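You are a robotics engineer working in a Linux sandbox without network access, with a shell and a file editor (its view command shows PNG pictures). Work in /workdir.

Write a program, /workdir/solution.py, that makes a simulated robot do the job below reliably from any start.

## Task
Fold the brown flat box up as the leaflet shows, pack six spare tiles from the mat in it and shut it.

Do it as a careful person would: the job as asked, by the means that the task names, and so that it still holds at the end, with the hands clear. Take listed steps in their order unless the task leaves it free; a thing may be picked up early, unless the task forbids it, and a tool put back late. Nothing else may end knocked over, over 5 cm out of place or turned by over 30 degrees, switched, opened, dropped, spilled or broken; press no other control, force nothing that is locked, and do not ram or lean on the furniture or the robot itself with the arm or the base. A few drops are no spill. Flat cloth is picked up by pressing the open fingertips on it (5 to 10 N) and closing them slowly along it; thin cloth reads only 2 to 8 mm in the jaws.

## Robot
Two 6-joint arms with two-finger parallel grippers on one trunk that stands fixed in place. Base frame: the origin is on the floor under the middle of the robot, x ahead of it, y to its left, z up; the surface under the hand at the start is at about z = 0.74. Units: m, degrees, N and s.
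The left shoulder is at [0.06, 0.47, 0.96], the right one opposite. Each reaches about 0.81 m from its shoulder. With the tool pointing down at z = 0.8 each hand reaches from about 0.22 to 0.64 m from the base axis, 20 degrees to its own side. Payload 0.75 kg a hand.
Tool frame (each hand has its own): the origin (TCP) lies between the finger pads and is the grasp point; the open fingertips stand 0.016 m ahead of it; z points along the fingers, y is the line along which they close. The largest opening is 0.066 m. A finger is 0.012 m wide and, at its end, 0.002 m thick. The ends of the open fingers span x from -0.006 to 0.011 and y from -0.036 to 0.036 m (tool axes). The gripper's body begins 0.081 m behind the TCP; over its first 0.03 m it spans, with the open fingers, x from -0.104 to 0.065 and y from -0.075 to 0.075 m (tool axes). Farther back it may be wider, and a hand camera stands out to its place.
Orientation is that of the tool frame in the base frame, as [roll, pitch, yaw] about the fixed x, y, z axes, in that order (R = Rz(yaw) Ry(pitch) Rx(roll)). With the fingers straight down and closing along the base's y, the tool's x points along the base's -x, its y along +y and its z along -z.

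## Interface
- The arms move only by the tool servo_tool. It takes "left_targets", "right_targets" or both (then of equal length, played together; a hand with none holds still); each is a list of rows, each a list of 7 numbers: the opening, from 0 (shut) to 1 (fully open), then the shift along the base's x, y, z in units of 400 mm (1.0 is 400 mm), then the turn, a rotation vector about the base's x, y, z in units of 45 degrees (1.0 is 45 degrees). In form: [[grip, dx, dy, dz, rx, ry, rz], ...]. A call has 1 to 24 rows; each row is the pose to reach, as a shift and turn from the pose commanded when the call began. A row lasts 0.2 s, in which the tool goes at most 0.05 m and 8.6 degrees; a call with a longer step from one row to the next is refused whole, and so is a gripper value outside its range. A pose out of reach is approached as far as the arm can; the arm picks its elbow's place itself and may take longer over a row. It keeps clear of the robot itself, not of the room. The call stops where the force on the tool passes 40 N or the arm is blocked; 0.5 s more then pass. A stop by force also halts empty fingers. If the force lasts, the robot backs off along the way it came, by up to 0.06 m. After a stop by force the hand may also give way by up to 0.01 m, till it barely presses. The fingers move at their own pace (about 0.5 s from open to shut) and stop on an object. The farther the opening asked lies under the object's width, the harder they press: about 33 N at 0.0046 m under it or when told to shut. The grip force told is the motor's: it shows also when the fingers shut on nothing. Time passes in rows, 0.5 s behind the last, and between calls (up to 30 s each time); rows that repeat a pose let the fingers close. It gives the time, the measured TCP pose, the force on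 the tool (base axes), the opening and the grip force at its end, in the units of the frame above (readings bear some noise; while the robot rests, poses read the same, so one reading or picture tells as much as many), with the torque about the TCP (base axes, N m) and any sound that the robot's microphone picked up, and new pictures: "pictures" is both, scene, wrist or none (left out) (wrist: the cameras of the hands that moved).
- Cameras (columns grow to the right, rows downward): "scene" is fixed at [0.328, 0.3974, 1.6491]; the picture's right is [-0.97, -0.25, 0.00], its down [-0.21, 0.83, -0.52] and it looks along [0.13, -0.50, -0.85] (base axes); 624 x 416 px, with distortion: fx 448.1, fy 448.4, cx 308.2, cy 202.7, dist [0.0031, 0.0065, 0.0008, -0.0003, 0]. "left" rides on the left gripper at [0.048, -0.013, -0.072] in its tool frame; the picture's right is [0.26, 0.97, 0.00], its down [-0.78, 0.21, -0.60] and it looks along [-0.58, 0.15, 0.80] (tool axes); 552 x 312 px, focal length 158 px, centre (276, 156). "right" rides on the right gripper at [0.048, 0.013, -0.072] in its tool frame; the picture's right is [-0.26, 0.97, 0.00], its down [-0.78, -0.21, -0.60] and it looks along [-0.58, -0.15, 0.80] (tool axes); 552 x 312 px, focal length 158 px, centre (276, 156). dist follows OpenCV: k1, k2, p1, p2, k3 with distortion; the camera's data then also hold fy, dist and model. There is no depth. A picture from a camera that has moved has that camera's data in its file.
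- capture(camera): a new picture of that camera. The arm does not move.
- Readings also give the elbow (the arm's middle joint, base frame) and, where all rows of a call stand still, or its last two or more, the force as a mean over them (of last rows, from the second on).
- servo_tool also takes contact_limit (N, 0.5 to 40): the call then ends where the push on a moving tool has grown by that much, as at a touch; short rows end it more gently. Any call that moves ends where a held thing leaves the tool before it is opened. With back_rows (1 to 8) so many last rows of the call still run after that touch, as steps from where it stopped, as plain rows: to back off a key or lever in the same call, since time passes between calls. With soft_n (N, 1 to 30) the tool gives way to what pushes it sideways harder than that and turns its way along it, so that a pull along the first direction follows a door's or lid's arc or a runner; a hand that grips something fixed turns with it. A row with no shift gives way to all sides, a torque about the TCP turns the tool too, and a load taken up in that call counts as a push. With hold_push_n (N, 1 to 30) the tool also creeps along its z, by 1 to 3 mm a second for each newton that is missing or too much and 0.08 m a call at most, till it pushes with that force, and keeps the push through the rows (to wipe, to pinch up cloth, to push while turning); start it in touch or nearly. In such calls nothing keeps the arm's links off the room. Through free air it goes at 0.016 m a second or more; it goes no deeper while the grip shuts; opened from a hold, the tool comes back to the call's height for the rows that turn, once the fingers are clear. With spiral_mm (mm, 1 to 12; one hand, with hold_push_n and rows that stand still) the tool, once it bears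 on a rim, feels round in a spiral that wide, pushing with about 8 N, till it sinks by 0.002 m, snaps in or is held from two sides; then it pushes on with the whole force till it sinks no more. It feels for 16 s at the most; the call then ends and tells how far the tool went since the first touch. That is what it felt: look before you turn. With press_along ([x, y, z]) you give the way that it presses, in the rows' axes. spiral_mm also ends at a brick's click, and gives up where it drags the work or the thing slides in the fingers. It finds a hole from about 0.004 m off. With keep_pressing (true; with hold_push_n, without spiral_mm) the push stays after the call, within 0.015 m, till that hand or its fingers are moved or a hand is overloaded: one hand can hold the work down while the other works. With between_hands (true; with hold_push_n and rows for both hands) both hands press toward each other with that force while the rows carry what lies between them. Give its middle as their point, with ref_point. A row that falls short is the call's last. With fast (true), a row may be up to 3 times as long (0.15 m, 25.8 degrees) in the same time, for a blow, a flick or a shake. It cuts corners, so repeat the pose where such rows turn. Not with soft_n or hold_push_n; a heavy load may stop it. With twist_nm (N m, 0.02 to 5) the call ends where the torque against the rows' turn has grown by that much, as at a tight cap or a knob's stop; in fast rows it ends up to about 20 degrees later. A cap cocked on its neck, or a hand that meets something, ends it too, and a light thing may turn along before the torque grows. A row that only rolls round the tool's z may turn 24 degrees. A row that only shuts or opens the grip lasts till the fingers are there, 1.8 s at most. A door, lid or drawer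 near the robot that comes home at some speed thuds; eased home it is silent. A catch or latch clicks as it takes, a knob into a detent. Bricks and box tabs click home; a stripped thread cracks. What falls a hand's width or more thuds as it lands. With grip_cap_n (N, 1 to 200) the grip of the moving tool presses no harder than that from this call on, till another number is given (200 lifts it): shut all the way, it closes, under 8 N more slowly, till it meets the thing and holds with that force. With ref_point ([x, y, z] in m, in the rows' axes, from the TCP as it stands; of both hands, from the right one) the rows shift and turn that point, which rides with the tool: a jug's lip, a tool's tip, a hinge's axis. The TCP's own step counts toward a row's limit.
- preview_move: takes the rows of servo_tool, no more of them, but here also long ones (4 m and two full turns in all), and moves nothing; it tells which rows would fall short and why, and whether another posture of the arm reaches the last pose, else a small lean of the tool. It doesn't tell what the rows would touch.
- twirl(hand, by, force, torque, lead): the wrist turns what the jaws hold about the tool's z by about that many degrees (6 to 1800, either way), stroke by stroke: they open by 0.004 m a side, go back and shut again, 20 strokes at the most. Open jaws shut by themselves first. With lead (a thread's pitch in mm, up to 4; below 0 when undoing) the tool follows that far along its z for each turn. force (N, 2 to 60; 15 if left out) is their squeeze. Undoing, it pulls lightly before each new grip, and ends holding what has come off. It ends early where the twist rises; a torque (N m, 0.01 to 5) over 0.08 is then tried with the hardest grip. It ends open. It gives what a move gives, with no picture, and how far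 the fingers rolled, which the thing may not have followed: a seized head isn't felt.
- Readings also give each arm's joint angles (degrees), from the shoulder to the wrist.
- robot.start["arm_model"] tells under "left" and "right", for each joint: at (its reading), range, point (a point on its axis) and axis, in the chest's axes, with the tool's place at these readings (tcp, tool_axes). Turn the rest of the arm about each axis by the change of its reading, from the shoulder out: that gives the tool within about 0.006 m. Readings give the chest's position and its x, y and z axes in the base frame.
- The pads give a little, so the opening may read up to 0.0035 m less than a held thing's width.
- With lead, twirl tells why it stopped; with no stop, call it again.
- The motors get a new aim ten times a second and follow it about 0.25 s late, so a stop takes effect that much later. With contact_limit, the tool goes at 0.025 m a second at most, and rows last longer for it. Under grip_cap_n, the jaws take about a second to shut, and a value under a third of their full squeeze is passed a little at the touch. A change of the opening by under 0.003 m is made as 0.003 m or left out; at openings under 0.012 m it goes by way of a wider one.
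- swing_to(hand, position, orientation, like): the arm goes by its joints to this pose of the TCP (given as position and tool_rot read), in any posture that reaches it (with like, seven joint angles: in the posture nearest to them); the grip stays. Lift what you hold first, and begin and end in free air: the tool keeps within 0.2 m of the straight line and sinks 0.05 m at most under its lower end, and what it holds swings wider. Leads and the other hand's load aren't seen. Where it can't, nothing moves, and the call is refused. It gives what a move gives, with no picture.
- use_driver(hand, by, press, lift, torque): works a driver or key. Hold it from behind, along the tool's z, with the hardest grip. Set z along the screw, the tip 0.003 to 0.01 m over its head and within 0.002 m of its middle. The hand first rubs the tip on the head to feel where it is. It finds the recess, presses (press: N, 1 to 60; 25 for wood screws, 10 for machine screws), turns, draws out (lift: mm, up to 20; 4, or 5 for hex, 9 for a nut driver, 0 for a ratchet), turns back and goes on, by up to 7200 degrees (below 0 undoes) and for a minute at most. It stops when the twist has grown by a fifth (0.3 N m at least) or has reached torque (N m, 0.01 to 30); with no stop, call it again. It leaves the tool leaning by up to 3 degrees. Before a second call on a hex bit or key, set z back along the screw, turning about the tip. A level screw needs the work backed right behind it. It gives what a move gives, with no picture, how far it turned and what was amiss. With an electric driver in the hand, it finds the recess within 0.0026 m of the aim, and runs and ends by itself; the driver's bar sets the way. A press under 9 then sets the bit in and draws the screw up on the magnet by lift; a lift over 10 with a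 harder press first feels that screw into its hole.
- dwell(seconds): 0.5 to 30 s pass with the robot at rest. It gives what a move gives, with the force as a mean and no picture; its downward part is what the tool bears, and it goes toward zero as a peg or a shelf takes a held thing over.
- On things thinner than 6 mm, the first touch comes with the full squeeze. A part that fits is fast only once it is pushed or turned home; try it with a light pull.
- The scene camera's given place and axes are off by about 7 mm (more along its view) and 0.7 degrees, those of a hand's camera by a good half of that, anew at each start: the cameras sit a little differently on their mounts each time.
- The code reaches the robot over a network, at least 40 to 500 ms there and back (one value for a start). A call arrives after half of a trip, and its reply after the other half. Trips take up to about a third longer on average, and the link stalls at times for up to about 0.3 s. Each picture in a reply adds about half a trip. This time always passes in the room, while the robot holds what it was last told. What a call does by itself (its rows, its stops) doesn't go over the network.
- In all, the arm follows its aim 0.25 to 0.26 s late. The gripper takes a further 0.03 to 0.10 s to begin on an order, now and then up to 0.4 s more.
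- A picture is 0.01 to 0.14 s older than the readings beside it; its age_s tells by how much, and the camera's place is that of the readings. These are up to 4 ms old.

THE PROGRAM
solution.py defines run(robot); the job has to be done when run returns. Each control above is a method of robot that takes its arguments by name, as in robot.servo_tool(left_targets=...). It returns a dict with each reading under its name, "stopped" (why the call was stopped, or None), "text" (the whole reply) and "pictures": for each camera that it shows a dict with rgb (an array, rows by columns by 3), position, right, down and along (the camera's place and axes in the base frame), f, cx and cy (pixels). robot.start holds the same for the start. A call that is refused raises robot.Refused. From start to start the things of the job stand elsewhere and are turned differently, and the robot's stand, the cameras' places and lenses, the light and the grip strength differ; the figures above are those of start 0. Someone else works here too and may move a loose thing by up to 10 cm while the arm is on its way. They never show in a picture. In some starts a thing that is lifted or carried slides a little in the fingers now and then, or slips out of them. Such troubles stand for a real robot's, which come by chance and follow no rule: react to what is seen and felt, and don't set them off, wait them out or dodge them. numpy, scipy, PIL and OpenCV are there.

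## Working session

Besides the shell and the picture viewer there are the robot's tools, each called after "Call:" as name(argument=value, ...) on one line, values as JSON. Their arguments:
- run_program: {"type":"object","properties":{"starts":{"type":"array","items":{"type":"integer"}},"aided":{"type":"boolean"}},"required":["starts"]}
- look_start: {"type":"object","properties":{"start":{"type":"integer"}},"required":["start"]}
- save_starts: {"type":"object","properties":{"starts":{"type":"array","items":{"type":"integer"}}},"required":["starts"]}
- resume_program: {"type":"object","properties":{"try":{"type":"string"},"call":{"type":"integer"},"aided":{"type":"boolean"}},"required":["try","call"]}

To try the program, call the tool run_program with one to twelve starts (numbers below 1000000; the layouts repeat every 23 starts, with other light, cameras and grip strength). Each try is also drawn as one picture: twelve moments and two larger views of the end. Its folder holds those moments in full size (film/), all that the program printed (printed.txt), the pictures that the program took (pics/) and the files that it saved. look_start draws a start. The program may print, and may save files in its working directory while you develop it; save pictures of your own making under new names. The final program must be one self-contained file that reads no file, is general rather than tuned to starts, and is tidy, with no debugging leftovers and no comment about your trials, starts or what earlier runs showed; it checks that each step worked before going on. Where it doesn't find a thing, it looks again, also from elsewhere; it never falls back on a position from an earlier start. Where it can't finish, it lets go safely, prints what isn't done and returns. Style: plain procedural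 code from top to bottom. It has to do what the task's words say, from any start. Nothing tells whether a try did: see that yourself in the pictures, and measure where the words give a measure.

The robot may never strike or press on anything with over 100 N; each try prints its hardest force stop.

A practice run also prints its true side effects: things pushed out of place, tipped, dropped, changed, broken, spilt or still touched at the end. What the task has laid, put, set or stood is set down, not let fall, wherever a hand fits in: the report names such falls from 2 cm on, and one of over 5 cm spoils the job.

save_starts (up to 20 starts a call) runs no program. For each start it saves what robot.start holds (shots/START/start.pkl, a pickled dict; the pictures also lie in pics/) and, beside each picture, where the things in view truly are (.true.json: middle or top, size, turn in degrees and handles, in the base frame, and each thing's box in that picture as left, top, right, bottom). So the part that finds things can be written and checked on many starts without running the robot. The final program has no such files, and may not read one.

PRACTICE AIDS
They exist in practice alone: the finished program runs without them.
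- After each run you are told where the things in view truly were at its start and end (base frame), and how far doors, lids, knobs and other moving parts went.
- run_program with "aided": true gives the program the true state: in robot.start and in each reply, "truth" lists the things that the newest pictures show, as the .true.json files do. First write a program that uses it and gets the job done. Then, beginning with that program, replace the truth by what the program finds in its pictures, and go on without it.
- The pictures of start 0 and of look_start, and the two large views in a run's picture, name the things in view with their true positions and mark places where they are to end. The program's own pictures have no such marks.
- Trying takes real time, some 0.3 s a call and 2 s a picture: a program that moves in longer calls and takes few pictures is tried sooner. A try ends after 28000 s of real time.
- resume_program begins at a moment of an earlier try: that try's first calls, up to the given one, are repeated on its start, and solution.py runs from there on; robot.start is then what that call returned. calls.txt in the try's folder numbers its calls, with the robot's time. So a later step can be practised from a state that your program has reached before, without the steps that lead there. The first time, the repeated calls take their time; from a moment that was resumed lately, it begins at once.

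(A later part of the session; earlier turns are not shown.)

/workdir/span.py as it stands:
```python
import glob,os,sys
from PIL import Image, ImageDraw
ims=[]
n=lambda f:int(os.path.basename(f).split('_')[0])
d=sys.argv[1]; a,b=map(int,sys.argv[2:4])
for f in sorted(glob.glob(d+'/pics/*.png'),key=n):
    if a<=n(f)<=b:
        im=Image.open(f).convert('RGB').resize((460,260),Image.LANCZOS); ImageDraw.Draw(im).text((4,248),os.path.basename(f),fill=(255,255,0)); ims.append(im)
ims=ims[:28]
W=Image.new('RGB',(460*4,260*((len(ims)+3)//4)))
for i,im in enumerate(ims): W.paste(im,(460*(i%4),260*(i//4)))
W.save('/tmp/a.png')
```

```bash
cd /workdir && cat src/b_rig.py
```

```text
# ---------------------------------------------------------------- arms
HANDS = ('left', 'right')
JOINTS = [0, 1, 3, 4, 5, 6]
FULL_GAP = 66.0
TABLE = 740.0
TIP = np.array([2.8, 0, 16.0])
DOWN = np.diag([-1.0, 1, -1])
# How far the tool trails its command: per joint by friction, by the hand's weight and by chance, then a fixed offset.
TRAIL = {'left': [0.18, 1.35, 0.55, 0.17, 0.22, 0.17, 0, -0.2, -0.1, -0.7, 0, 0] + [0] * 6 + [0, 0, -5, -0.4, 0.9, 0],
         'right': [0.2, 1.05, 0.5, 0.2, 0.25, 0.3, 0, -0.3, -0.1, -0.65, 0, 0] + [0] * 6 + [0, 0, -11, 1.3, 0.9, 0]}
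TRAIL_SPREAD = np.array([0.04, 0.15, 0.08, 0.05, 0.05, 0.06, 0, 0.2, 0.2, 0.2, 0.4, 0] + [0.08, 0.2, 0.25, 0.2, 0.2, 0.2] + [1.5, 1.5, 4, 0.3, 0.3, 0.3])
CHANCE, OFFSET = np.arange(12, 18), np.arange(18, 24)
OFFSET_AFTER_STOP = {'left': [-1.5, 2.5, -14, -1.3, 0.2, 0], 'right': [-3, -2.5, -7, -0.8, 0.1, 0]}
PLATFORM = (180.0, 840.0)
HULL = np.array([(x * w, y * h, z) for x in (-1, 1) for y in (-1, 1) for w, h, z in ((5, 36, 16), (22, 56, -25), (22, 62, -70), (35, 75, -100), (40, 40, -190))]
                + [(-104, y, z) for y in (-25, 25) for z in (-85, -125)])
STIFFNESS = np.array([200, 220, 250, 40, 80, 12.0])


class Unfinished(Exception):
    pass


def rotvec(R):
    return np.degrees(Rotation.from_matrix(R).as_rotvec())


def unit(v):
    v = np.asarray(v, float)
    return v / np.linalg.norm(v)


def difference(A, B):
    """Shift and turn that take pose B to pose A."""
    return np.r_[A[:3, 3] - B[:3, 3], rotvec(A[:3, :3] @ B[:3, :3].T)]


def moved(T, step):
    step = np.r_[step, 0, 0, 0]
    return frame(T[:3, 3] + step[:3], turn(step[3:6]) @ T[:3, :3])


def forward(arm, q):
    """The tool's pose, the Jacobian (per radian) and the joints' places."""
    R, t, points, axes = np.eye(3), np.zeros(3), [], []
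    for point, axis, spin in zip(arm.points, arm.axes, turn(arm.axes * (q - arm.at)[:, None])):
        points.append(R @ point + t)
        axes.append(R @ axis)
        t, R = t + R @ (point - spin @ point), R @ spin
    T = frame(t, R) @ arm.tool
    points, axes = np.array(points), np.array(axes)
    return T, np.vstack([np.cross(axes, T[:3, 3] - points).T, axes.T]), points


def inverse(arm, T, q, rounds=25):
    """Joint angles near q for this pose, and by how many mm they miss it."""
    weight = np.array([1, 1, 1, 200, 200, 200.0])
    for _ in range(rounds):
        now, J, _ = forward(arm, q)
        miss = difference(T, now) * [1, 1, 1, *np.radians(weight[3:])]
        if np.abs(miss).max() < 0.01:
            break
        J = J * weight[:, None]
        step = np.linalg.solve(J.T @ J + 10 * np.eye(6), J.T @ miss)
        q = np.clip(q + np.degrees(step * min(1, 0.5 / np.abs(step).max())), *arm.limits.T)
    return q, np.linalg.norm(miss)


def posture(arm, T):
    """Elbow-up joint angles for this pose, and by how many mm they miss it."""
    reach = T[:3, 3] - 190 * T[:3, 2] - arm.points[1]
    swing = np.degrees(np.arctan2(-np.sign(arm.points[1][1]) * reach[1], reach[0]))
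    best = None
    for roll in (0, 120, -120):
        q, miss = inverse(arm, T, np.array([swing, 35, 90, 0, 55, roll]), 40)
        miss += max(0, abs(q[3]) - 120)
        if best is None or miss < best[1]:
            best = q, miss
        if miss < 0.1:
            break
    return best


def read_pose(reply, hand):
    return frame(np.array(reply[hand + '_position']) / MM, Rotation.from_euler('xyz', reply[hand + '_tool_rot'], degrees=True).as_matrix())


def take_reply(rig, reply):
    """Notes the readings. What is known of play and friction fades as the joints move."""
    rig.reply = reply
    rig.clicks += str(reply.get('heard')).count('click')
    for hand, arm in rig.arms.items():
        arm.read = read_pose(reply, hand)
        q = inverse(arm, arm.read, np.array(reply[hand + '_joint angles'])[JOINTS], 3)[0]
        change = q - getattr(arm, 'q', q)
        arm.q, arm.change, arm.gap = q, change, reply[hand + '_finger_gap'] / MM
        arm.force = np.array(reply[hand + '_force'])
        kept = np.exp(-np.linalg.norm(change * [1, 1, 1, 1, 1, 0.5]) / 25)
        drift(rig.state, rig.cov, SLOT[hand, 'play'], kept, PLAY)
        drift(arm.trail, arm.trail_cov, CHANCE, kept, TRAIL_SPREAD[CHANCE])


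def true_joints(rig, hand, state=None):
    state = rig.state if state is None else state
    return rig.arms[hand].q + state[SLOT[hand, 'joints']] + state[SLOT[hand, 'play']]


def true_pose(rig, hand, state=None):
    return forward(rig.arms[hand], true_joints(rig, hand, state))[0]


# ---------------------------------------------------------------- what is known about the box and the robot's errors
FOLDS = NAMES[1:]
UNKNOWN = 30.0
PLAY = np.array([0.12, 0.15, 0.15, 0.3, 0.35, 0.3])
SLOT = {'box': np.arange(6), 'folds': 6 + np.arange(len(FOLDS))}
for _key in [(_h, _k) for _h in HANDS for _k in ('joints', 'play', 'mount')] + [('scene', 'mount')]:
    SLOT[_key] = max(_v.max() for _v in SLOT.values()) + 1 + np.arange(6)
SLOT.update({_n: 6 + _i for _i, _n in enumerate(FOLDS)})


def drift(state, cov, slot, kept, spread):
    """Keeps this share of an estimate, and lets its uncertainty go toward this spread."""
    state[slot] *= kept
    cov[slot] *= kept
    cov[:, slot] *= kept
    cov[slot, slot] += (1 - kept ** 2) * np.square(spread)


def believe(rig, name, value, spread):
    drift(rig.state, rig.cov, SLOT[name], 0.0, spread)
    rig.state[SLOT[name]] = value


def unsure(rig, name):
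    """Whether a panel's angle, or that of one that carries it, is too loosely known to look for its lines."""
    return name != 'base' and (rig.cov[SLOT[name], SLOT[name]] >= UNKNOWN ** 2 - 1 or unsure(rig, PANELS[name][0]))


def doubt(rig, name, spread):
    rig.cov[SLOT[name], SLOT[name]] += np.square(spread)


def box_pose(rig, state=None):
    b = (rig.state if state is None else state)[SLOT['box']]
    return frame(b[:3], turn([b[3], b[4], 0]) @ turn([0, 0, b[5]]))


def fold_angles(rig):
    return dict(zip(FOLDS, rig.state[SLOT['folds']]))


def set_up(robot):
    """The rig: models of both arms, and the filter with all that is known about the box and the robot."""
    start = robot.start
    size = SLOT['scene', 'mount'][-1] + 1
    rig = SimpleNamespace(robot=robot, arms={}, state=np.zeros(size), cov=np.zeros((size, size)), mounts={}, carrying=False, clicks=0, packed=[], shapes=[{}], leeway=0, mat=0)
    chest = given_frame(start['chest position'], start['chest axes'])
    for hand in HANDS:
        model = start['arm_model'][hand]
        axes = np.array(model['axis'])[JOINTS] @ chest[:3, :3].T
        rig.arms[hand] = SimpleNamespace(
            at=np.array(model['at'])[JOINTS], limits=np.array(model['range'])[JOINTS],
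            points=apply(chest, np.array(model['point'])[JOINTS] / MM),
            axes=axes / np.linalg.norm(axes, axis=1)[:, None],
            tool=chest @ given_frame(model['tcp'], model['tool_axes']),
            command=read_pose(start, hand), grip=min(FULL_GAP, start[hand + '_finger_gap'] / MM), view=None,
            lag=np.zeros(6), trail=np.array(TRAIL[hand], float), trail_cov=np.diag(TRAIL_SPREAD ** 2))
        believe(rig, (hand, 'joints'), 0, [0.6, 0.6, 0.6, 2, 2, 2.5])
        believe(rig, (hand, 'play'), 0, PLAY)
        believe(rig, (hand, 'mount'), 0, [3.5, 3.5, 3.5, 0.3, 0.3, 0.3])
        rig.mounts[hand] = np.linalg.inv(read_pose(start, hand)) @ camera_frame(start['pictures'][hand])
    rig.mounts['scene'] = camera_frame(start['pictures']['scene'])
    believe(rig, ('scene', 'mount'), 0, [7, 7, 12, 0.6, 0.6, 0.6])
    believe(rig, 'folds', 0, 0.01)
    believe(rig, 'box', [*WORK[:2], TABLE, 0, 0, 0], 0.01)
    take_reply(rig, start)
    for arm in rig.arms.values():
        arm.aim = arm.q
    return rig


def camera_pose(rig, camera, state=None):
    state = rig.state if state is None else state
    mount = moved(rig.mounts[camera], state[SLOT[camera, 'mount']])
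    return mount if camera == 'scene' else true_pose(rig, camera, state) @ mount


def update(rig, H, x, spread):
    """Take in that H @ state has turned out to be off by x, with this remaining covariance."""
    before = H @ rig.cov @ H.T + 1e-9 * np.eye(len(H))
    gain = np.linalg.solve(before, H @ rig.cov).T
    rig.state += gain @ x
    rig.cov -= gain @ (before - spread) @ gain.T
    rig.cov = (rig.cov + rig.cov.T) / 2


def finger_outline(gap):
    """Points on the outline of the fingers' ends as a hand camera sees them, and the outline's way there."""
    back = np.linspace(2, 26, 9)[:, None]
    edges = [([7.54, gap / 2 + 2.66, 16.2] + back * [0.21, 0.4, -1], [0.21, 0.4, -1]),
             ([-1.91, gap / 2, 16.2] + back * [-0.35, 0.09, -1], [0.35, -0.09, 1]),
             (np.linspace([0, gap / 2, 16.2], [5.5, gap / 2, 16.2], 4), [1, 0, 0])]
    points = np.vstack([p for p, _ in edges])
    ways = np.vstack([np.tile(w, (len(p), 1)) for p, w in edges])
    return np.vstack([points, points * [1, -1, 1]]), np.vstack([ways, ways * [-1, 1, -1]])


def sample(image, pixels):
    grid = pixels.astype(np.float32).reshape(len(pixels), -1, 2)
    return cv2.remap(image, grid, None, cv2.INTER_LINEAR).reshape(pixels.shape[:-1] + image.shape[2:])


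def see_fingers(rig, hand, picture):
    """Finds how the hand camera sits, from the outline of the open fingers."""
    slot = SLOT[hand, 'mount']
    points, ways = finger_outline(rig.arms[hand].gap)
    pixels = lambda x, p=points: project(picture, apply(np.linalg.inv(moved(rig.mounts[hand], rig.state[slot] + x)), p))
    along = pixels(0, points + ways) - pixels(0)
    inward = along[:, ::-1] * [-1, 1] / np.linalg.norm(along, axis=1)[:, None]
    grey = cv2.GaussianBlur(picture['rgb'].astype(np.float32).mean(2), (0, 0), 0.7)
    soft = cv2.GaussianBlur(np.log(grey + 10), (0, 0), 1.3)
    shifts = np.stack(np.meshgrid(np.arange(-25, 26), np.arange(-25, 26)), -1).reshape(-1, 1, 2)
    guesses = [pixels(np.r_[rig.mounts[hand][:3, 2] * d, 0, 0, 0]) + shifts for d in range(-12, 13, 3)]
    values = [np.minimum(sample(soft, g - 2 * inward) - sample(soft, g + 2 * inward), 0.7).mean(1) for g in guesses]
    level, shift = np.unravel_index(np.argmax(values), np.shape(values))
    if values[level][shift] < 0.3:
        return False
    guess, x = guesses[level][shift], np.zeros(6)
    prior = np.linalg.inv(rig.cov[np.ix_(slot, slot)])
    offsets = np.arange(-5, 5.1, 0.25)
    for first in (True, False, False):
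        slope = -np.gradient(sample(grey, guess[:, None] + inward[:, None] * offsets[:, None]), axis=1)
        peak = np.maximum(slope - 0.5 * slope.max(1, keepdims=True), 0)
        edge = guess + inward * ((peak * offsets).sum(1) / (peak.sum(1) + 1e-9))[:, None]
        clear = slope.max(1) > 3
        for k in range(6):
            miss = ((edge - pixels(x)) * inward).sum(1)
            J = np.array([((pixels(x + 0.01 * e) - pixels(x)) * inward).sum(1) / 0.01 for e in np.eye(6)]).T
            weight = clear / 0.4 ** 2 / (1 if first and k == 0 else 1 + (miss / 0.5) ** 2)
            spread = np.linalg.inv(prior + (J.T * weight) @ J)
            x = x + spread @ ((J.T * weight) @ miss - prior @ x)
        guess = pixels(x)
    if (clear & (np.abs(miss) < 0.6)).mean() < 0.7:
        return False
    update(rig, np.eye(len(rig.state))[slot], x, spread)
    return True


def see_box(rig, camera, picture, least, tested):
    """Fits the box's pose and fold angles to a picture.
    Returns how much of the picture that explains, or None if it does not suit.
    The lines of tested panels have to be sharp to count, as a shadow's edge may pass for one."""
    seen_from = lambda state: np.linalg.inv(box_pose(rig, state)) @ camera_pose(rig, camera, state)
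    eye = seen_from(rig.state)
    panels = [name for name in NAMES if not unsure(rig, name)]
    loose = [name for name in panels[1:] if rig.cov[SLOT[name], SLOT[name]] > 0.05]
    H = np.zeros((6 + len(loose), len(rig.state)))
    own = [SLOT[camera, part] for part in (('mount',) if camera == 'scene' else ('joints', 'play', 'mount'))]
    for k in np.concatenate([SLOT['box']] + own):
        H[:6, k] = difference(seen_from(rig.state + 0.01 * np.eye(len(rig.state))[k]), eye) / 0.01
    for row, name in enumerate(loose):
        H[6 + row, SLOT[name]] = 1
    angles = fold_angles(rig)

    def model(x):
        return np.linalg.inv(moved(eye, x[:6])), {**angles, **{name: angles[name] + d for name, d in zip(loose, x[6:])}}

    if 'prepared' not in picture:
        picture['prepared'] = prepare(picture)
    fit = fit_lines(picture, picture['prepared'], model, panels, H @ rig.cov @ H.T + 1e-6 * np.eye(len(H)))
    rig.fit = fit and (fit['used'], fit['quality'])  #dev
    if fit is None or fit['used'] < 8 or fit['quality'] < least - rig.leeway:
        return None
    update(rig, H, fit['x'], fit['spread'])
    return np.nansum(fit['hit'] - least + 0.2 - 0.4 * np.isin(NAMES, tested)[fit['index']])


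def best_of(rig, guesses, pictures, least=0.5, tested=()):
    """Tries each guess, a dict of what to believe, on the pictures and keeps the one that explains most.
    Returns all that suit, as (merit, state, covariance)."""
    before, trials = (rig.state, rig.cov), []
    for guess in guesses:
        rig.state, rig.cov = before[0].copy(), before[1].copy()
        for name, belief in guess.items():
            believe(rig, name, *belief)
        merit = sum(see_box(rig, camera, picture, least, tested) or 0 for camera, picture in pictures.items())
        if merit:
            trials.append((merit, rig.state, rig.cov))
        DEBUG.append((merit, rig.state, rig.fit))  #dev
    _, rig.state, rig.cov = max(trials, key=lambda trial: trial[0], default=(0, *before))
    return trials


def from_above(rig, camera, picture, image, xs, ys, height):
    """The image laid on a level grid: rows go along x, columns along y."""
    X, Y = np.meshgrid(xs, ys, indexing='ij')
    local = apply(np.linalg.inv(camera_pose(rig, camera)), np.dstack([X, Y, np.full(X.shape, TABLE + height)]))
    pixels = np.where(local[..., 2:] > 20, np.clip(project(picture, local), -9, 9999), -9)
    return cv2.remap(image, pixels.astype(np.float32), None, cv2.INTER_LINEAR)


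def detail(values, valid, fine, coarse):
    """What is left of an image between two blurs."""
    sharp, soft = (cv2.GaussianBlur(values * valid, (0, 0), sigma) / (cv2.GaussianBlur(valid, (0, 0), sigma) + 1e-6)
                   for sigma in (fine, coarse))
    return (sharp - soft) * valid


def likely_spots(rig, camera, picture, middle, reach, yaws, step=2.5, count=3):
    """Where the box may be, as (x, y, yaw): its shape and lines are matched to the picture laid on the table."""
    half = int(340 / step)
    xs, ys = (c + step * np.arange(-int(reach / step) - half, int(reach / step) + half + 1) for c in middle)
    top = from_above(rig, camera, picture, prepare(picture), xs, ys, THICK)
    valid = (top[..., 3] > 0.99).astype(np.float32)
    warm = np.clip(detail(top[..., 0] - top[..., 2], valid, 1, 7) / 0.05, -1, 1)
    dark = np.clip(-detail(top[..., :3].mean(2), valid, 0.8, 2.5) / 0.025, -1, 1)
    eye, scores = camera_pose(rig, camera)[:3, 3] - [*middle, TABLE + THICK], []
    for yaw in yaws:
        shape, lines = np.zeros((2, 2 * half + 1, 2 * half + 1), np.float32)
        for name, T in panel_frames(fold_angles(rig)).items():
            corners = apply(frame(axes=turn([0, 0, yaw])) @ T, np.pad(PANELS[name][3], ((0, 0), (0, 1))))
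            shadow = eye[:2] + (corners - eye)[:, :2] * eye[2] / (eye[2] - corners[:, 2:])
            outline = np.rint(shadow[:, ::-1] / step + half).astype(np.int32)
            cv2.fillPoly(shape, [outline], 1)
            cv2.polylines(lines, [outline], True, 1)
        everywhere = np.ones_like(shape)
        scores.append(cv2.matchTemplate(warm, detail(shape, everywhere, 1, 7), cv2.TM_CCORR)
                      + 3 * cv2.matchTemplate(dark, detail(lines, everywhere, 1.2, 3.5), cv2.TM_CCORR))
    scores, spots = np.array(scores), []
    for _ in range(count):
        k, i, j = np.unravel_index(scores.argmax(), scores.shape)
        spots.append((xs[i + half], ys[j + half], yaws[k]))
        scores[np.abs((yaws - yaws[k] + 180) % 360 - 180) < 8, max(0, i - 6):i + 7, max(0, j - 6):j + 7] = -np.inf
    return spots


def look(rig, camera):
    return rig.robot.capture(camera=camera)['pictures'][camera]


# ---------------------------------------------------------------- motion
def start_afresh(rig, hand):
    """A stop makes the measured pose the commanded one, which changes the fixed offset. Returns the change."""
    arm = rig.arms[hand]
    change = OFFSET_AFTER_STOP[hand] - arm.trail[OFFSET]
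    drift(arm.trail, arm.trail_cov, OFFSET, 0.0, [3, 3, 6, 1, 1, 1])
    arm.trail[OFFSET], arm.command = OFFSET_AFTER_STOP[hand], arm.read
    return np.r_[change[:3], arm.read[:3, :3] @ change[3:]]


def send(rig, rows, **options):
    """Plays rows of (commanded pose, opening in mm) for one or both hands. A card that leaves the jaws is no reason to end."""
    while any(rows.values()):
        targets, done = {}, 22
        for hand, steps in rows.items():
            arm = rig.arms[hand]
            targets[hand + '_targets'] = [[float(np.clip(gap / FULL_GAP, 0, 1)), *(difference(T, arm.command) / [400, 400, 400, 45, 45, 45]).tolist()]
                                          for T, gap in steps[:done]]
            arm.command, arm.grip = steps[:done][-1]
        reply = rig.robot.servo_tool(**targets, **options)
        take_reply(rig, reply)
        if reply['stopped'] and 'left the tool' in reply['stopped'] and not rig.carrying:
            count = len(next(iter(rows.values())))
            done = min(count, int(re.search(r'row (\d+)', reply['stopped']).group(1))) - 1
            for hand, arm in rig.arms.items():
                steps = rows.get(hand, [(arm.command, arm.grip)] * count)[done:]
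                change = start_afresh(rig, hand)
                steps = [(moved(T, change), gap) for T, gap in steps]
                way = difference(steps[0][0], arm.read)
                rows[hand] = [(moved(arm.read, way * part), steps[0][1]) for part in np.linspace(0, 1, 7)[1:-1]] + steps
        elif reply['stopped'] or 'out of reach' in reply['text']:
            for hand in (HANDS if reply['stopped'] else rows):
                start_afresh(rig, hand)
                rig.arms[hand].aim = rig.arms[hand].q
            raise Unfinished('a move was cut short: %s' % (reply['stopped'] or 'out of reach'))
        else:
            rows = {hand: steps[done:] for hand, steps in rows.items()}


def trail_terms(arm, q):
    """The tool's pose, and the matrix that takes the arm's trail to how far its command has to lie ahead."""
    T, J, points = forward(arm, q)
    weight = (np.cross(apply(T, (0, 0, -110)) - points, (0, 0, -0.01)) * J[3:].T).sum(1)
    J[:3] = np.radians(J[:3])
    offset = np.eye(6)
    offset[3:, 3:] = T[:3, :3]
    return T, np.hstack([J * arm.lag, J * weight, J, offset])


def bent(T, J, force, at):
    """How far the command has to lie beyond the tool for it to push with this force at this point of it."""
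    torque = np.degrees(J[:3]).T @ force + J[3:].T @ np.cross(T[:3, :3] @ at, force)
    return J @ np.degrees(torque * MM / STIFFNESS)


def learn_trail(arm):
    """After a move through free air: learns from how far the tool came to rest off its command."""
    T, H = trail_terms(arm, arm.q)
    J = H[:, CHANCE]
    noise = 0.05 + np.where(arm.change * arm.lag > 0.1, 0, 0.25 * arm.trail[:6])
    gain = np.linalg.solve(H @ arm.trail_cov @ H.T + (J * noise ** 2) @ J.T + 0.01 * np.eye(6), H @ arm.trail_cov).T
    arm.trail = arm.trail + gain @ (difference(arm.command, T) - H @ arm.trail)
    arm.trail_cov = arm.trail_cov - gain @ H @ arm.trail_cov + np.diag(np.isin(np.arange(24), CHANCE) * 0.04 ** 2)
    arm.aim = arm.q


def play(rig, paths, rest=0, push={}, **options):
    """Plays rows of (motor angles to reach, opening), commanding ahead by each joint's friction and sag."""
    rows = {}
    for hand, path in paths.items():
        arm = rig.arms[hand]
        rows[hand] = []
        for q, gap in path:
            arm.lag = np.clip(arm.lag + (q - arm.aim) / 0.08, -1, 1)
            arm.aim = q
            T, H = trail_terms(arm, q)
            ahead = H @ arm.trail
            if hand in push:
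                force, at = push[hand]
                give = bent(T, H[:, CHANCE], unit(force), at)
                parts = unit(force) @ H[:3, CHANCE] * arm.trail[:6]
                ahead += give * (np.linalg.norm(force) + (np.abs(parts).sum() - parts @ arm.lag) / (give[:3] @ unit(force)))
            rows[hand].append((moved(T, ahead), gap))
    count = len(rows[hand])
    fine = {hand: [] for hand in rows}
    for k in range(count):
        last = {hand: fine[hand][-1] if k else (rig.arms[hand].command, rig.arms[hand].grip) for hand in rows}
        steps = {hand: difference(rows[hand][k][0], last[hand][0]) for hand in rows}
        parts = int(max(np.ceil(max(np.linalg.norm(d[:3]) / (7 if push else 45), np.linalg.norm(d[3:]) / 8, 1)) for d in steps.values()))
        for hand in rows:
            fine[hand] += [(moved(last[hand][0], steps[hand] * (j + 1) / parts), rows[hand][k][1]) for j in range(parts)]
    send(rig, {hand: steps + steps[-1:] * rest for hand, steps in fine.items()}, **options)


def joint_error(rig, hand):
    return true_joints(rig, hand) - rig.arms[hand].q


def aimed_pose(rig, hand):
    return forward(rig.arms[hand], rig.arms[hand].aim + joint_error(rig, hand))[0]


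def glide(rig, keys, pace=(15, 5), **options):
    """Moves the hands on straight lines through keys: for each hand a list of (true pose, opening or None)."""
    now = {hand: (aimed_pose(rig, hand), rig.arms[hand].grip, rig.arms[hand].aim + joint_error(rig, hand)) for hand in keys}
    paths = {hand: [] for hand in keys}
    for k in range(len(next(iter(keys.values())))):
        steps = {hand: difference(keys[hand][k][0], now[hand][0]) for hand in keys}
        count = int(max(np.ceil(max(np.linalg.norm(d[:3]) / pace[0], np.linalg.norm(d[3:]) / pace[1], 1)) for d in steps.values()))
        for hand in keys:
            (T, gap, q), (goal, new_gap) = now[hand], keys[hand][k]
            new_gap = gap if new_gap is None else new_gap
            for j in range(1, count + 1):
                q, miss = inverse(rig.arms[hand], moved(T, steps[hand] * j / count), q)
                if miss > 8:
                    raise Unfinished('the %s hand cannot reach the work' % hand)
                paths[hand].append((q - joint_error(rig, hand), gap + (new_gap - gap) * j / count))
            now[hand] = goal, new_gap, q
    play(rig, paths, **options)


def go(rig, hand, T, gap=None, **options):
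    glide(rig, {hand: [(T, gap)]}, **options)


def settle(rig, hand, T, within=1.2, rounds=2):
    """In free air: corrects the command till the tool is truly at this pose."""
    arm = rig.arms[hand]
    for _ in range(rounds):
        learn_trail(arm)
        miss = difference(T, true_pose(rig, hand))
        if np.linalg.norm(miss[:3]) < within and np.linalg.norm(miss[3:]) < 0.6 * within:
            break
        go(rig, hand, T)


def strain(arm, poses, q=None):
    """How ill a path suits the arm: 0 is easy, 1 is barely possible."""
    q, miss = posture(arm, poses[0]) if q is None else inverse(arm, poses[0], q)
    worst = miss
    for A, B in zip(poses[:1] + poses, poses):
        step = difference(B, A)
        count = int(max(np.linalg.norm(step[:3]) / 40, np.linalg.norm(step[3:]) / 10)) + 1
        for k in range(1, count + 1):
            if worst > 3:
                return worst
            T = moved(A, step * k / count)
            new, miss = inverse(arm, T, q)
            hull = apply(T, HULL)
            miss = max(miss, 1 + np.minimum(PLATFORM[0] - hull[:, 0], PLATFORM[1] - hull[:, 2]).max() / 15)
            room = np.minimum(new - arm.limits[:, 0], arm.limits[:, 1] - new)
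            whirl = np.abs(new - q)[3:].max() / max(np.linalg.norm(step[3:]) / count, np.linalg.norm(step[:3]) / count / 4, 1)
            worst, q = max(worst, miss, (6 / (room + 0.1)).max(), whirl / 5), new
    return worst


# ---------------------------------------------------------------- ways through free air
FINGER = np.array([2, 12, 24, 38, 54, 72.0])
BODY = np.array([(0, y, -100, 28) for y in (-52, -25, 0, 25, 52)] + [(-45, 0, -105, 28), (-78, 0, -105, 28), (48, 0, -85, 22), (0, 0, -145, 42), (0, 0, -190, 42)])
DETOURS = ((0, 0), (0, 45), (45, 0), (45, 55), (0, 110), (80, 120), (40, 190))
LEAFLET_X = 640.0
ROOM = 22.0


def arm_balls(arm, q, gap):
    """Balls that cover the hand and the forearm: rows of x, y, z and radius."""
    T, _, points = forward(arm, q)
    fingers = [np.c_[2.8 - 0.07 * FINGER, side * (gap / 2 + 0.5 + 0.23 * np.minimum(FINGER, 45)), 16 - FINGER, 4.5 + 0.28 * FINGER] for side in (-1, 1)]
    hand = np.vstack(fingers + [BODY])
    forearm = np.linspace(apply(T, [0, 0, -190]), points[2], 5)[1:]
    return np.vstack([np.c_[apply(T, hand[:, :3]), hand[:, 3]], np.c_[forearm, [45] * 4]])


def crowding(rig, hand, path, gap):
    """How much a path of joint angles comes too near the box, the table, the leaflet, the platform or the other arm."""
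    if not len(path):
        return 0.0
    balls = np.array([arm_balls(rig.arms[hand], q, gap) for q in path])
    p, other = balls[..., :3], HANDS[hand == 'left']
    rooms = [p[..., 2] - TABLE - 22, np.maximum(p[..., 0] - PLATFORM[0] + 20, p[..., 2] - PLATFORM[1] + 10), np.maximum(LEAFLET_X + ROOM - p[..., 0], p[..., 2] - 1100)]
    for ball in arm_balls(rig.arms[other], true_joints(rig, other), rig.arms[other].gap):
        rooms.append(np.linalg.norm(p - ball[:3], axis=-1) - ball[3])
    for name, T in panel_frames(fold_angles(rig)).items():
        local, corners = apply(np.linalg.inv(box_pose(rig) @ T), p), np.array(PANELS[name][3], float)
        ways = np.roll(corners, -1, 0) - corners
        outward = ways[:, ::-1] * (1, -1) / np.linalg.norm(ways, axis=1)[:, None]
        beside = (local[..., :2] @ outward.T - (corners * outward).sum(1)).max(-1)
        rooms.append(np.hypot(np.maximum(beside, 0), local[..., 2]))
    return float((np.maximum(0, ROOM - (np.min(rooms, 0) - balls[..., 3]).min(1)) ** 2).sum())


def by_joints(a, b):
    return np.linspace(a, b, int(np.ceil(np.abs((b - a) / [4, 4, 4, 6, 6, 7]).max())) + 1)[1:]


def detours(rig, hand, q, gap):
    """Straight ways out from a posture, back along the tool and up: each as (cost, joint angles on the way)."""
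    arm = rig.arms[hand]
    T, ways = forward(arm, q)[0], []
    for back, rise in DETOURS:
        path, miss, corners = [q], 0, np.cumsum([[0, 0, 0], -back * T[:3, 2], [0, 0, rise]], 0)
        for a, b in zip(corners, corners[1:]):
            for shift in np.linspace(a, b, int(np.ceil(np.linalg.norm(b - a) / 18)) + 1)[1:]:
                new, off = inverse(arm, moved(T, shift), path[-1])
                miss = max(miss, off, np.abs(new - path[-1]).max() / 5)
                path.append(new)
        if miss < 4:
            ways.append((len(path) + 0.2 * crowding(rig, hand, path[1:], gap), path))
    return ways


def travel(rig, hand, T, gap=None):
    """Goes to a pose by the shortest way that keeps clear of things."""
    arm, error = rig.arms[hand], joint_error(rig, hand)
    gap = arm.grip if gap is None else gap
    if np.abs(difference(T, aimed_pose(rig, hand))).max() < 6:
        return go(rig, hand, T, gap) if gap != arm.grip else None
    goal, miss = posture(arm, T)
    if miss > 8:
        raise Unfinished('the %s hand cannot reach the work' % hand)
    ins = detours(rig, hand, goal, gap)
    plans = [(a + b + len(by_joints(out[-1], into[-1])), out, into) for a, out in detours(rig, hand, arm.aim + error, arm.gap) for b, into in ins]
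    best = (np.inf,)
    for cost, out, into in sorted(plans, key=lambda plan: plan[0]):
        if cost < best[0]:
            middle = by_joints(out[-1], into[-1])
            cost += 0.2 * crowding(rig, hand, middle[:-1], gap)
            if cost < best[0]:
                best = cost, [(q, arm.grip) for q in out[1:]] + [(q, gap) for q in (*middle, *into[-2::-1], goal)]
    play(rig, {hand: [(q - error, opening) for q, opening in best[1]]})
    settle(rig, hand, T)
```

```bash
cd /workdir && python3 span.py runs/103_start242 680 790 && ls runs/103_start242/pics | sort -n | awk -F_ '$1>=660 && $1<=790' | grep png | tr '\n' ' '
```

```text
665_right.png 684_right.png 687_right.png 692_right.png 717_right.png 721_right.png 727_right.png 731_right.png 732_right.png 738_left.png 739_left.png 742_left.png 760_right.png 776_right.png 777_right.png 789_right.png 790_right.png 
```

View /tmp/a.png

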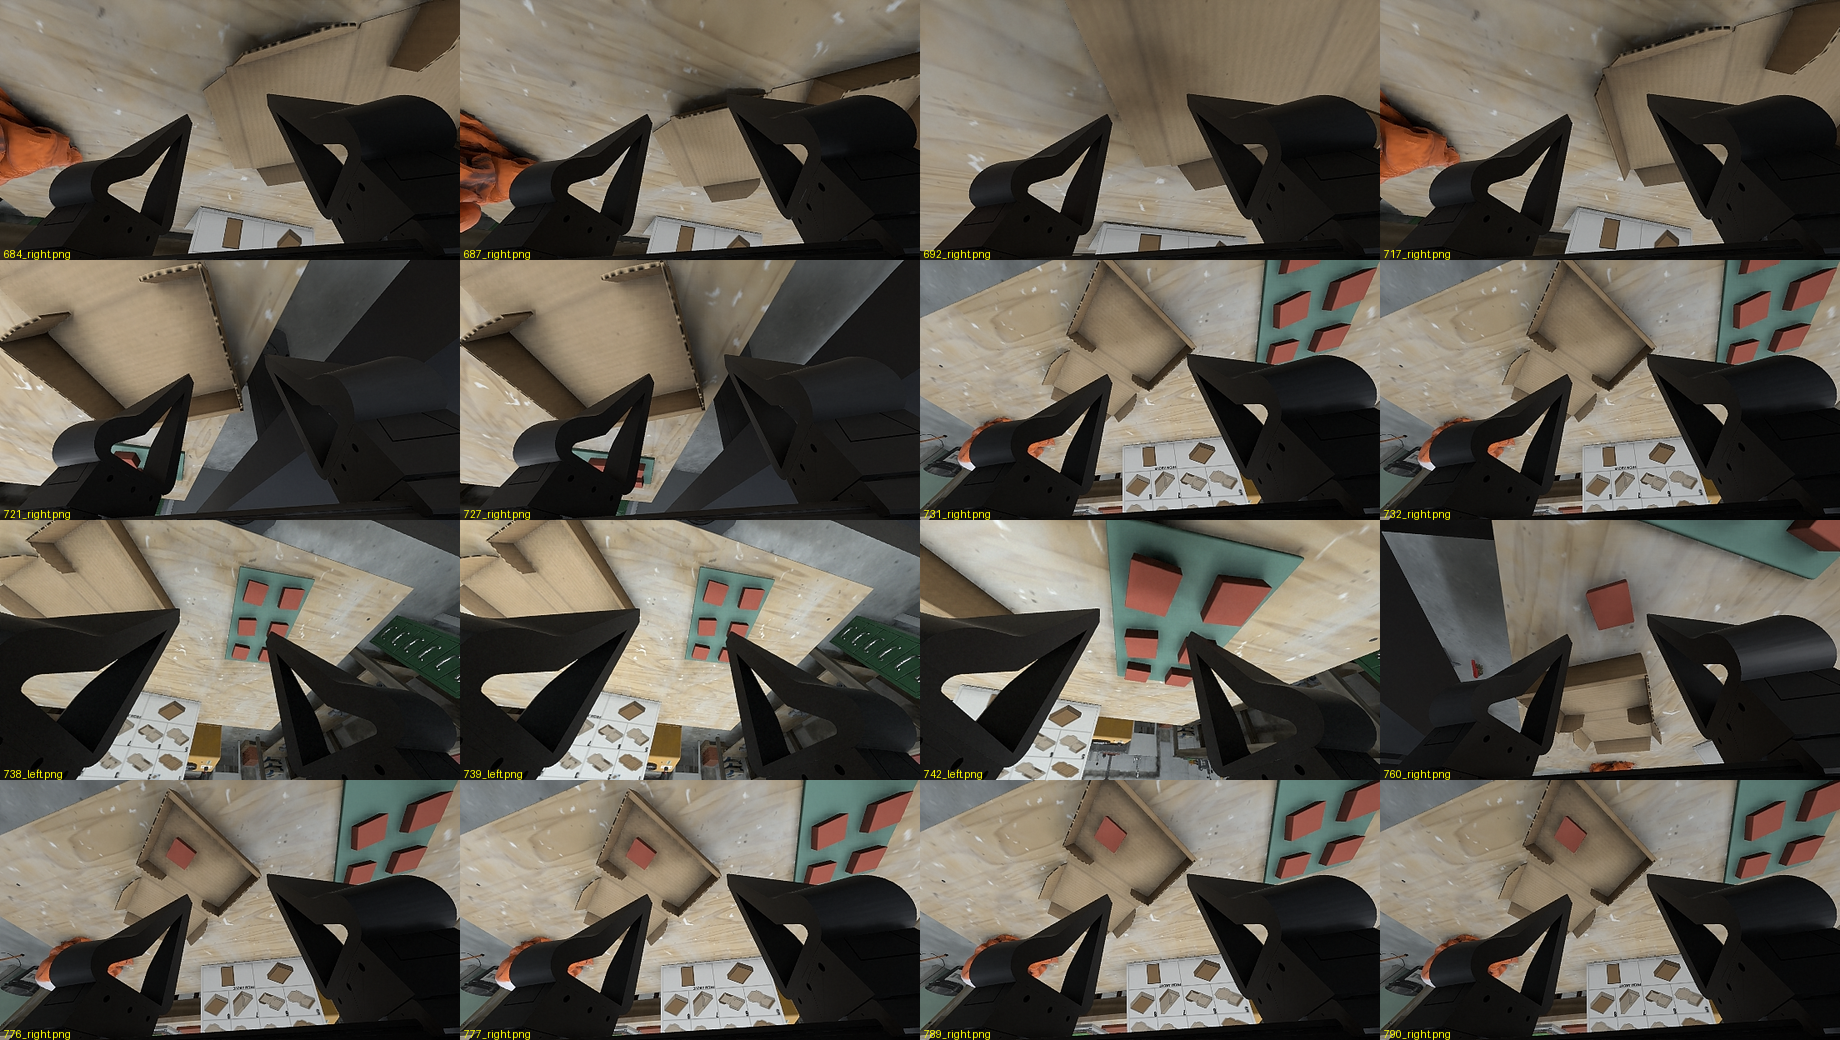

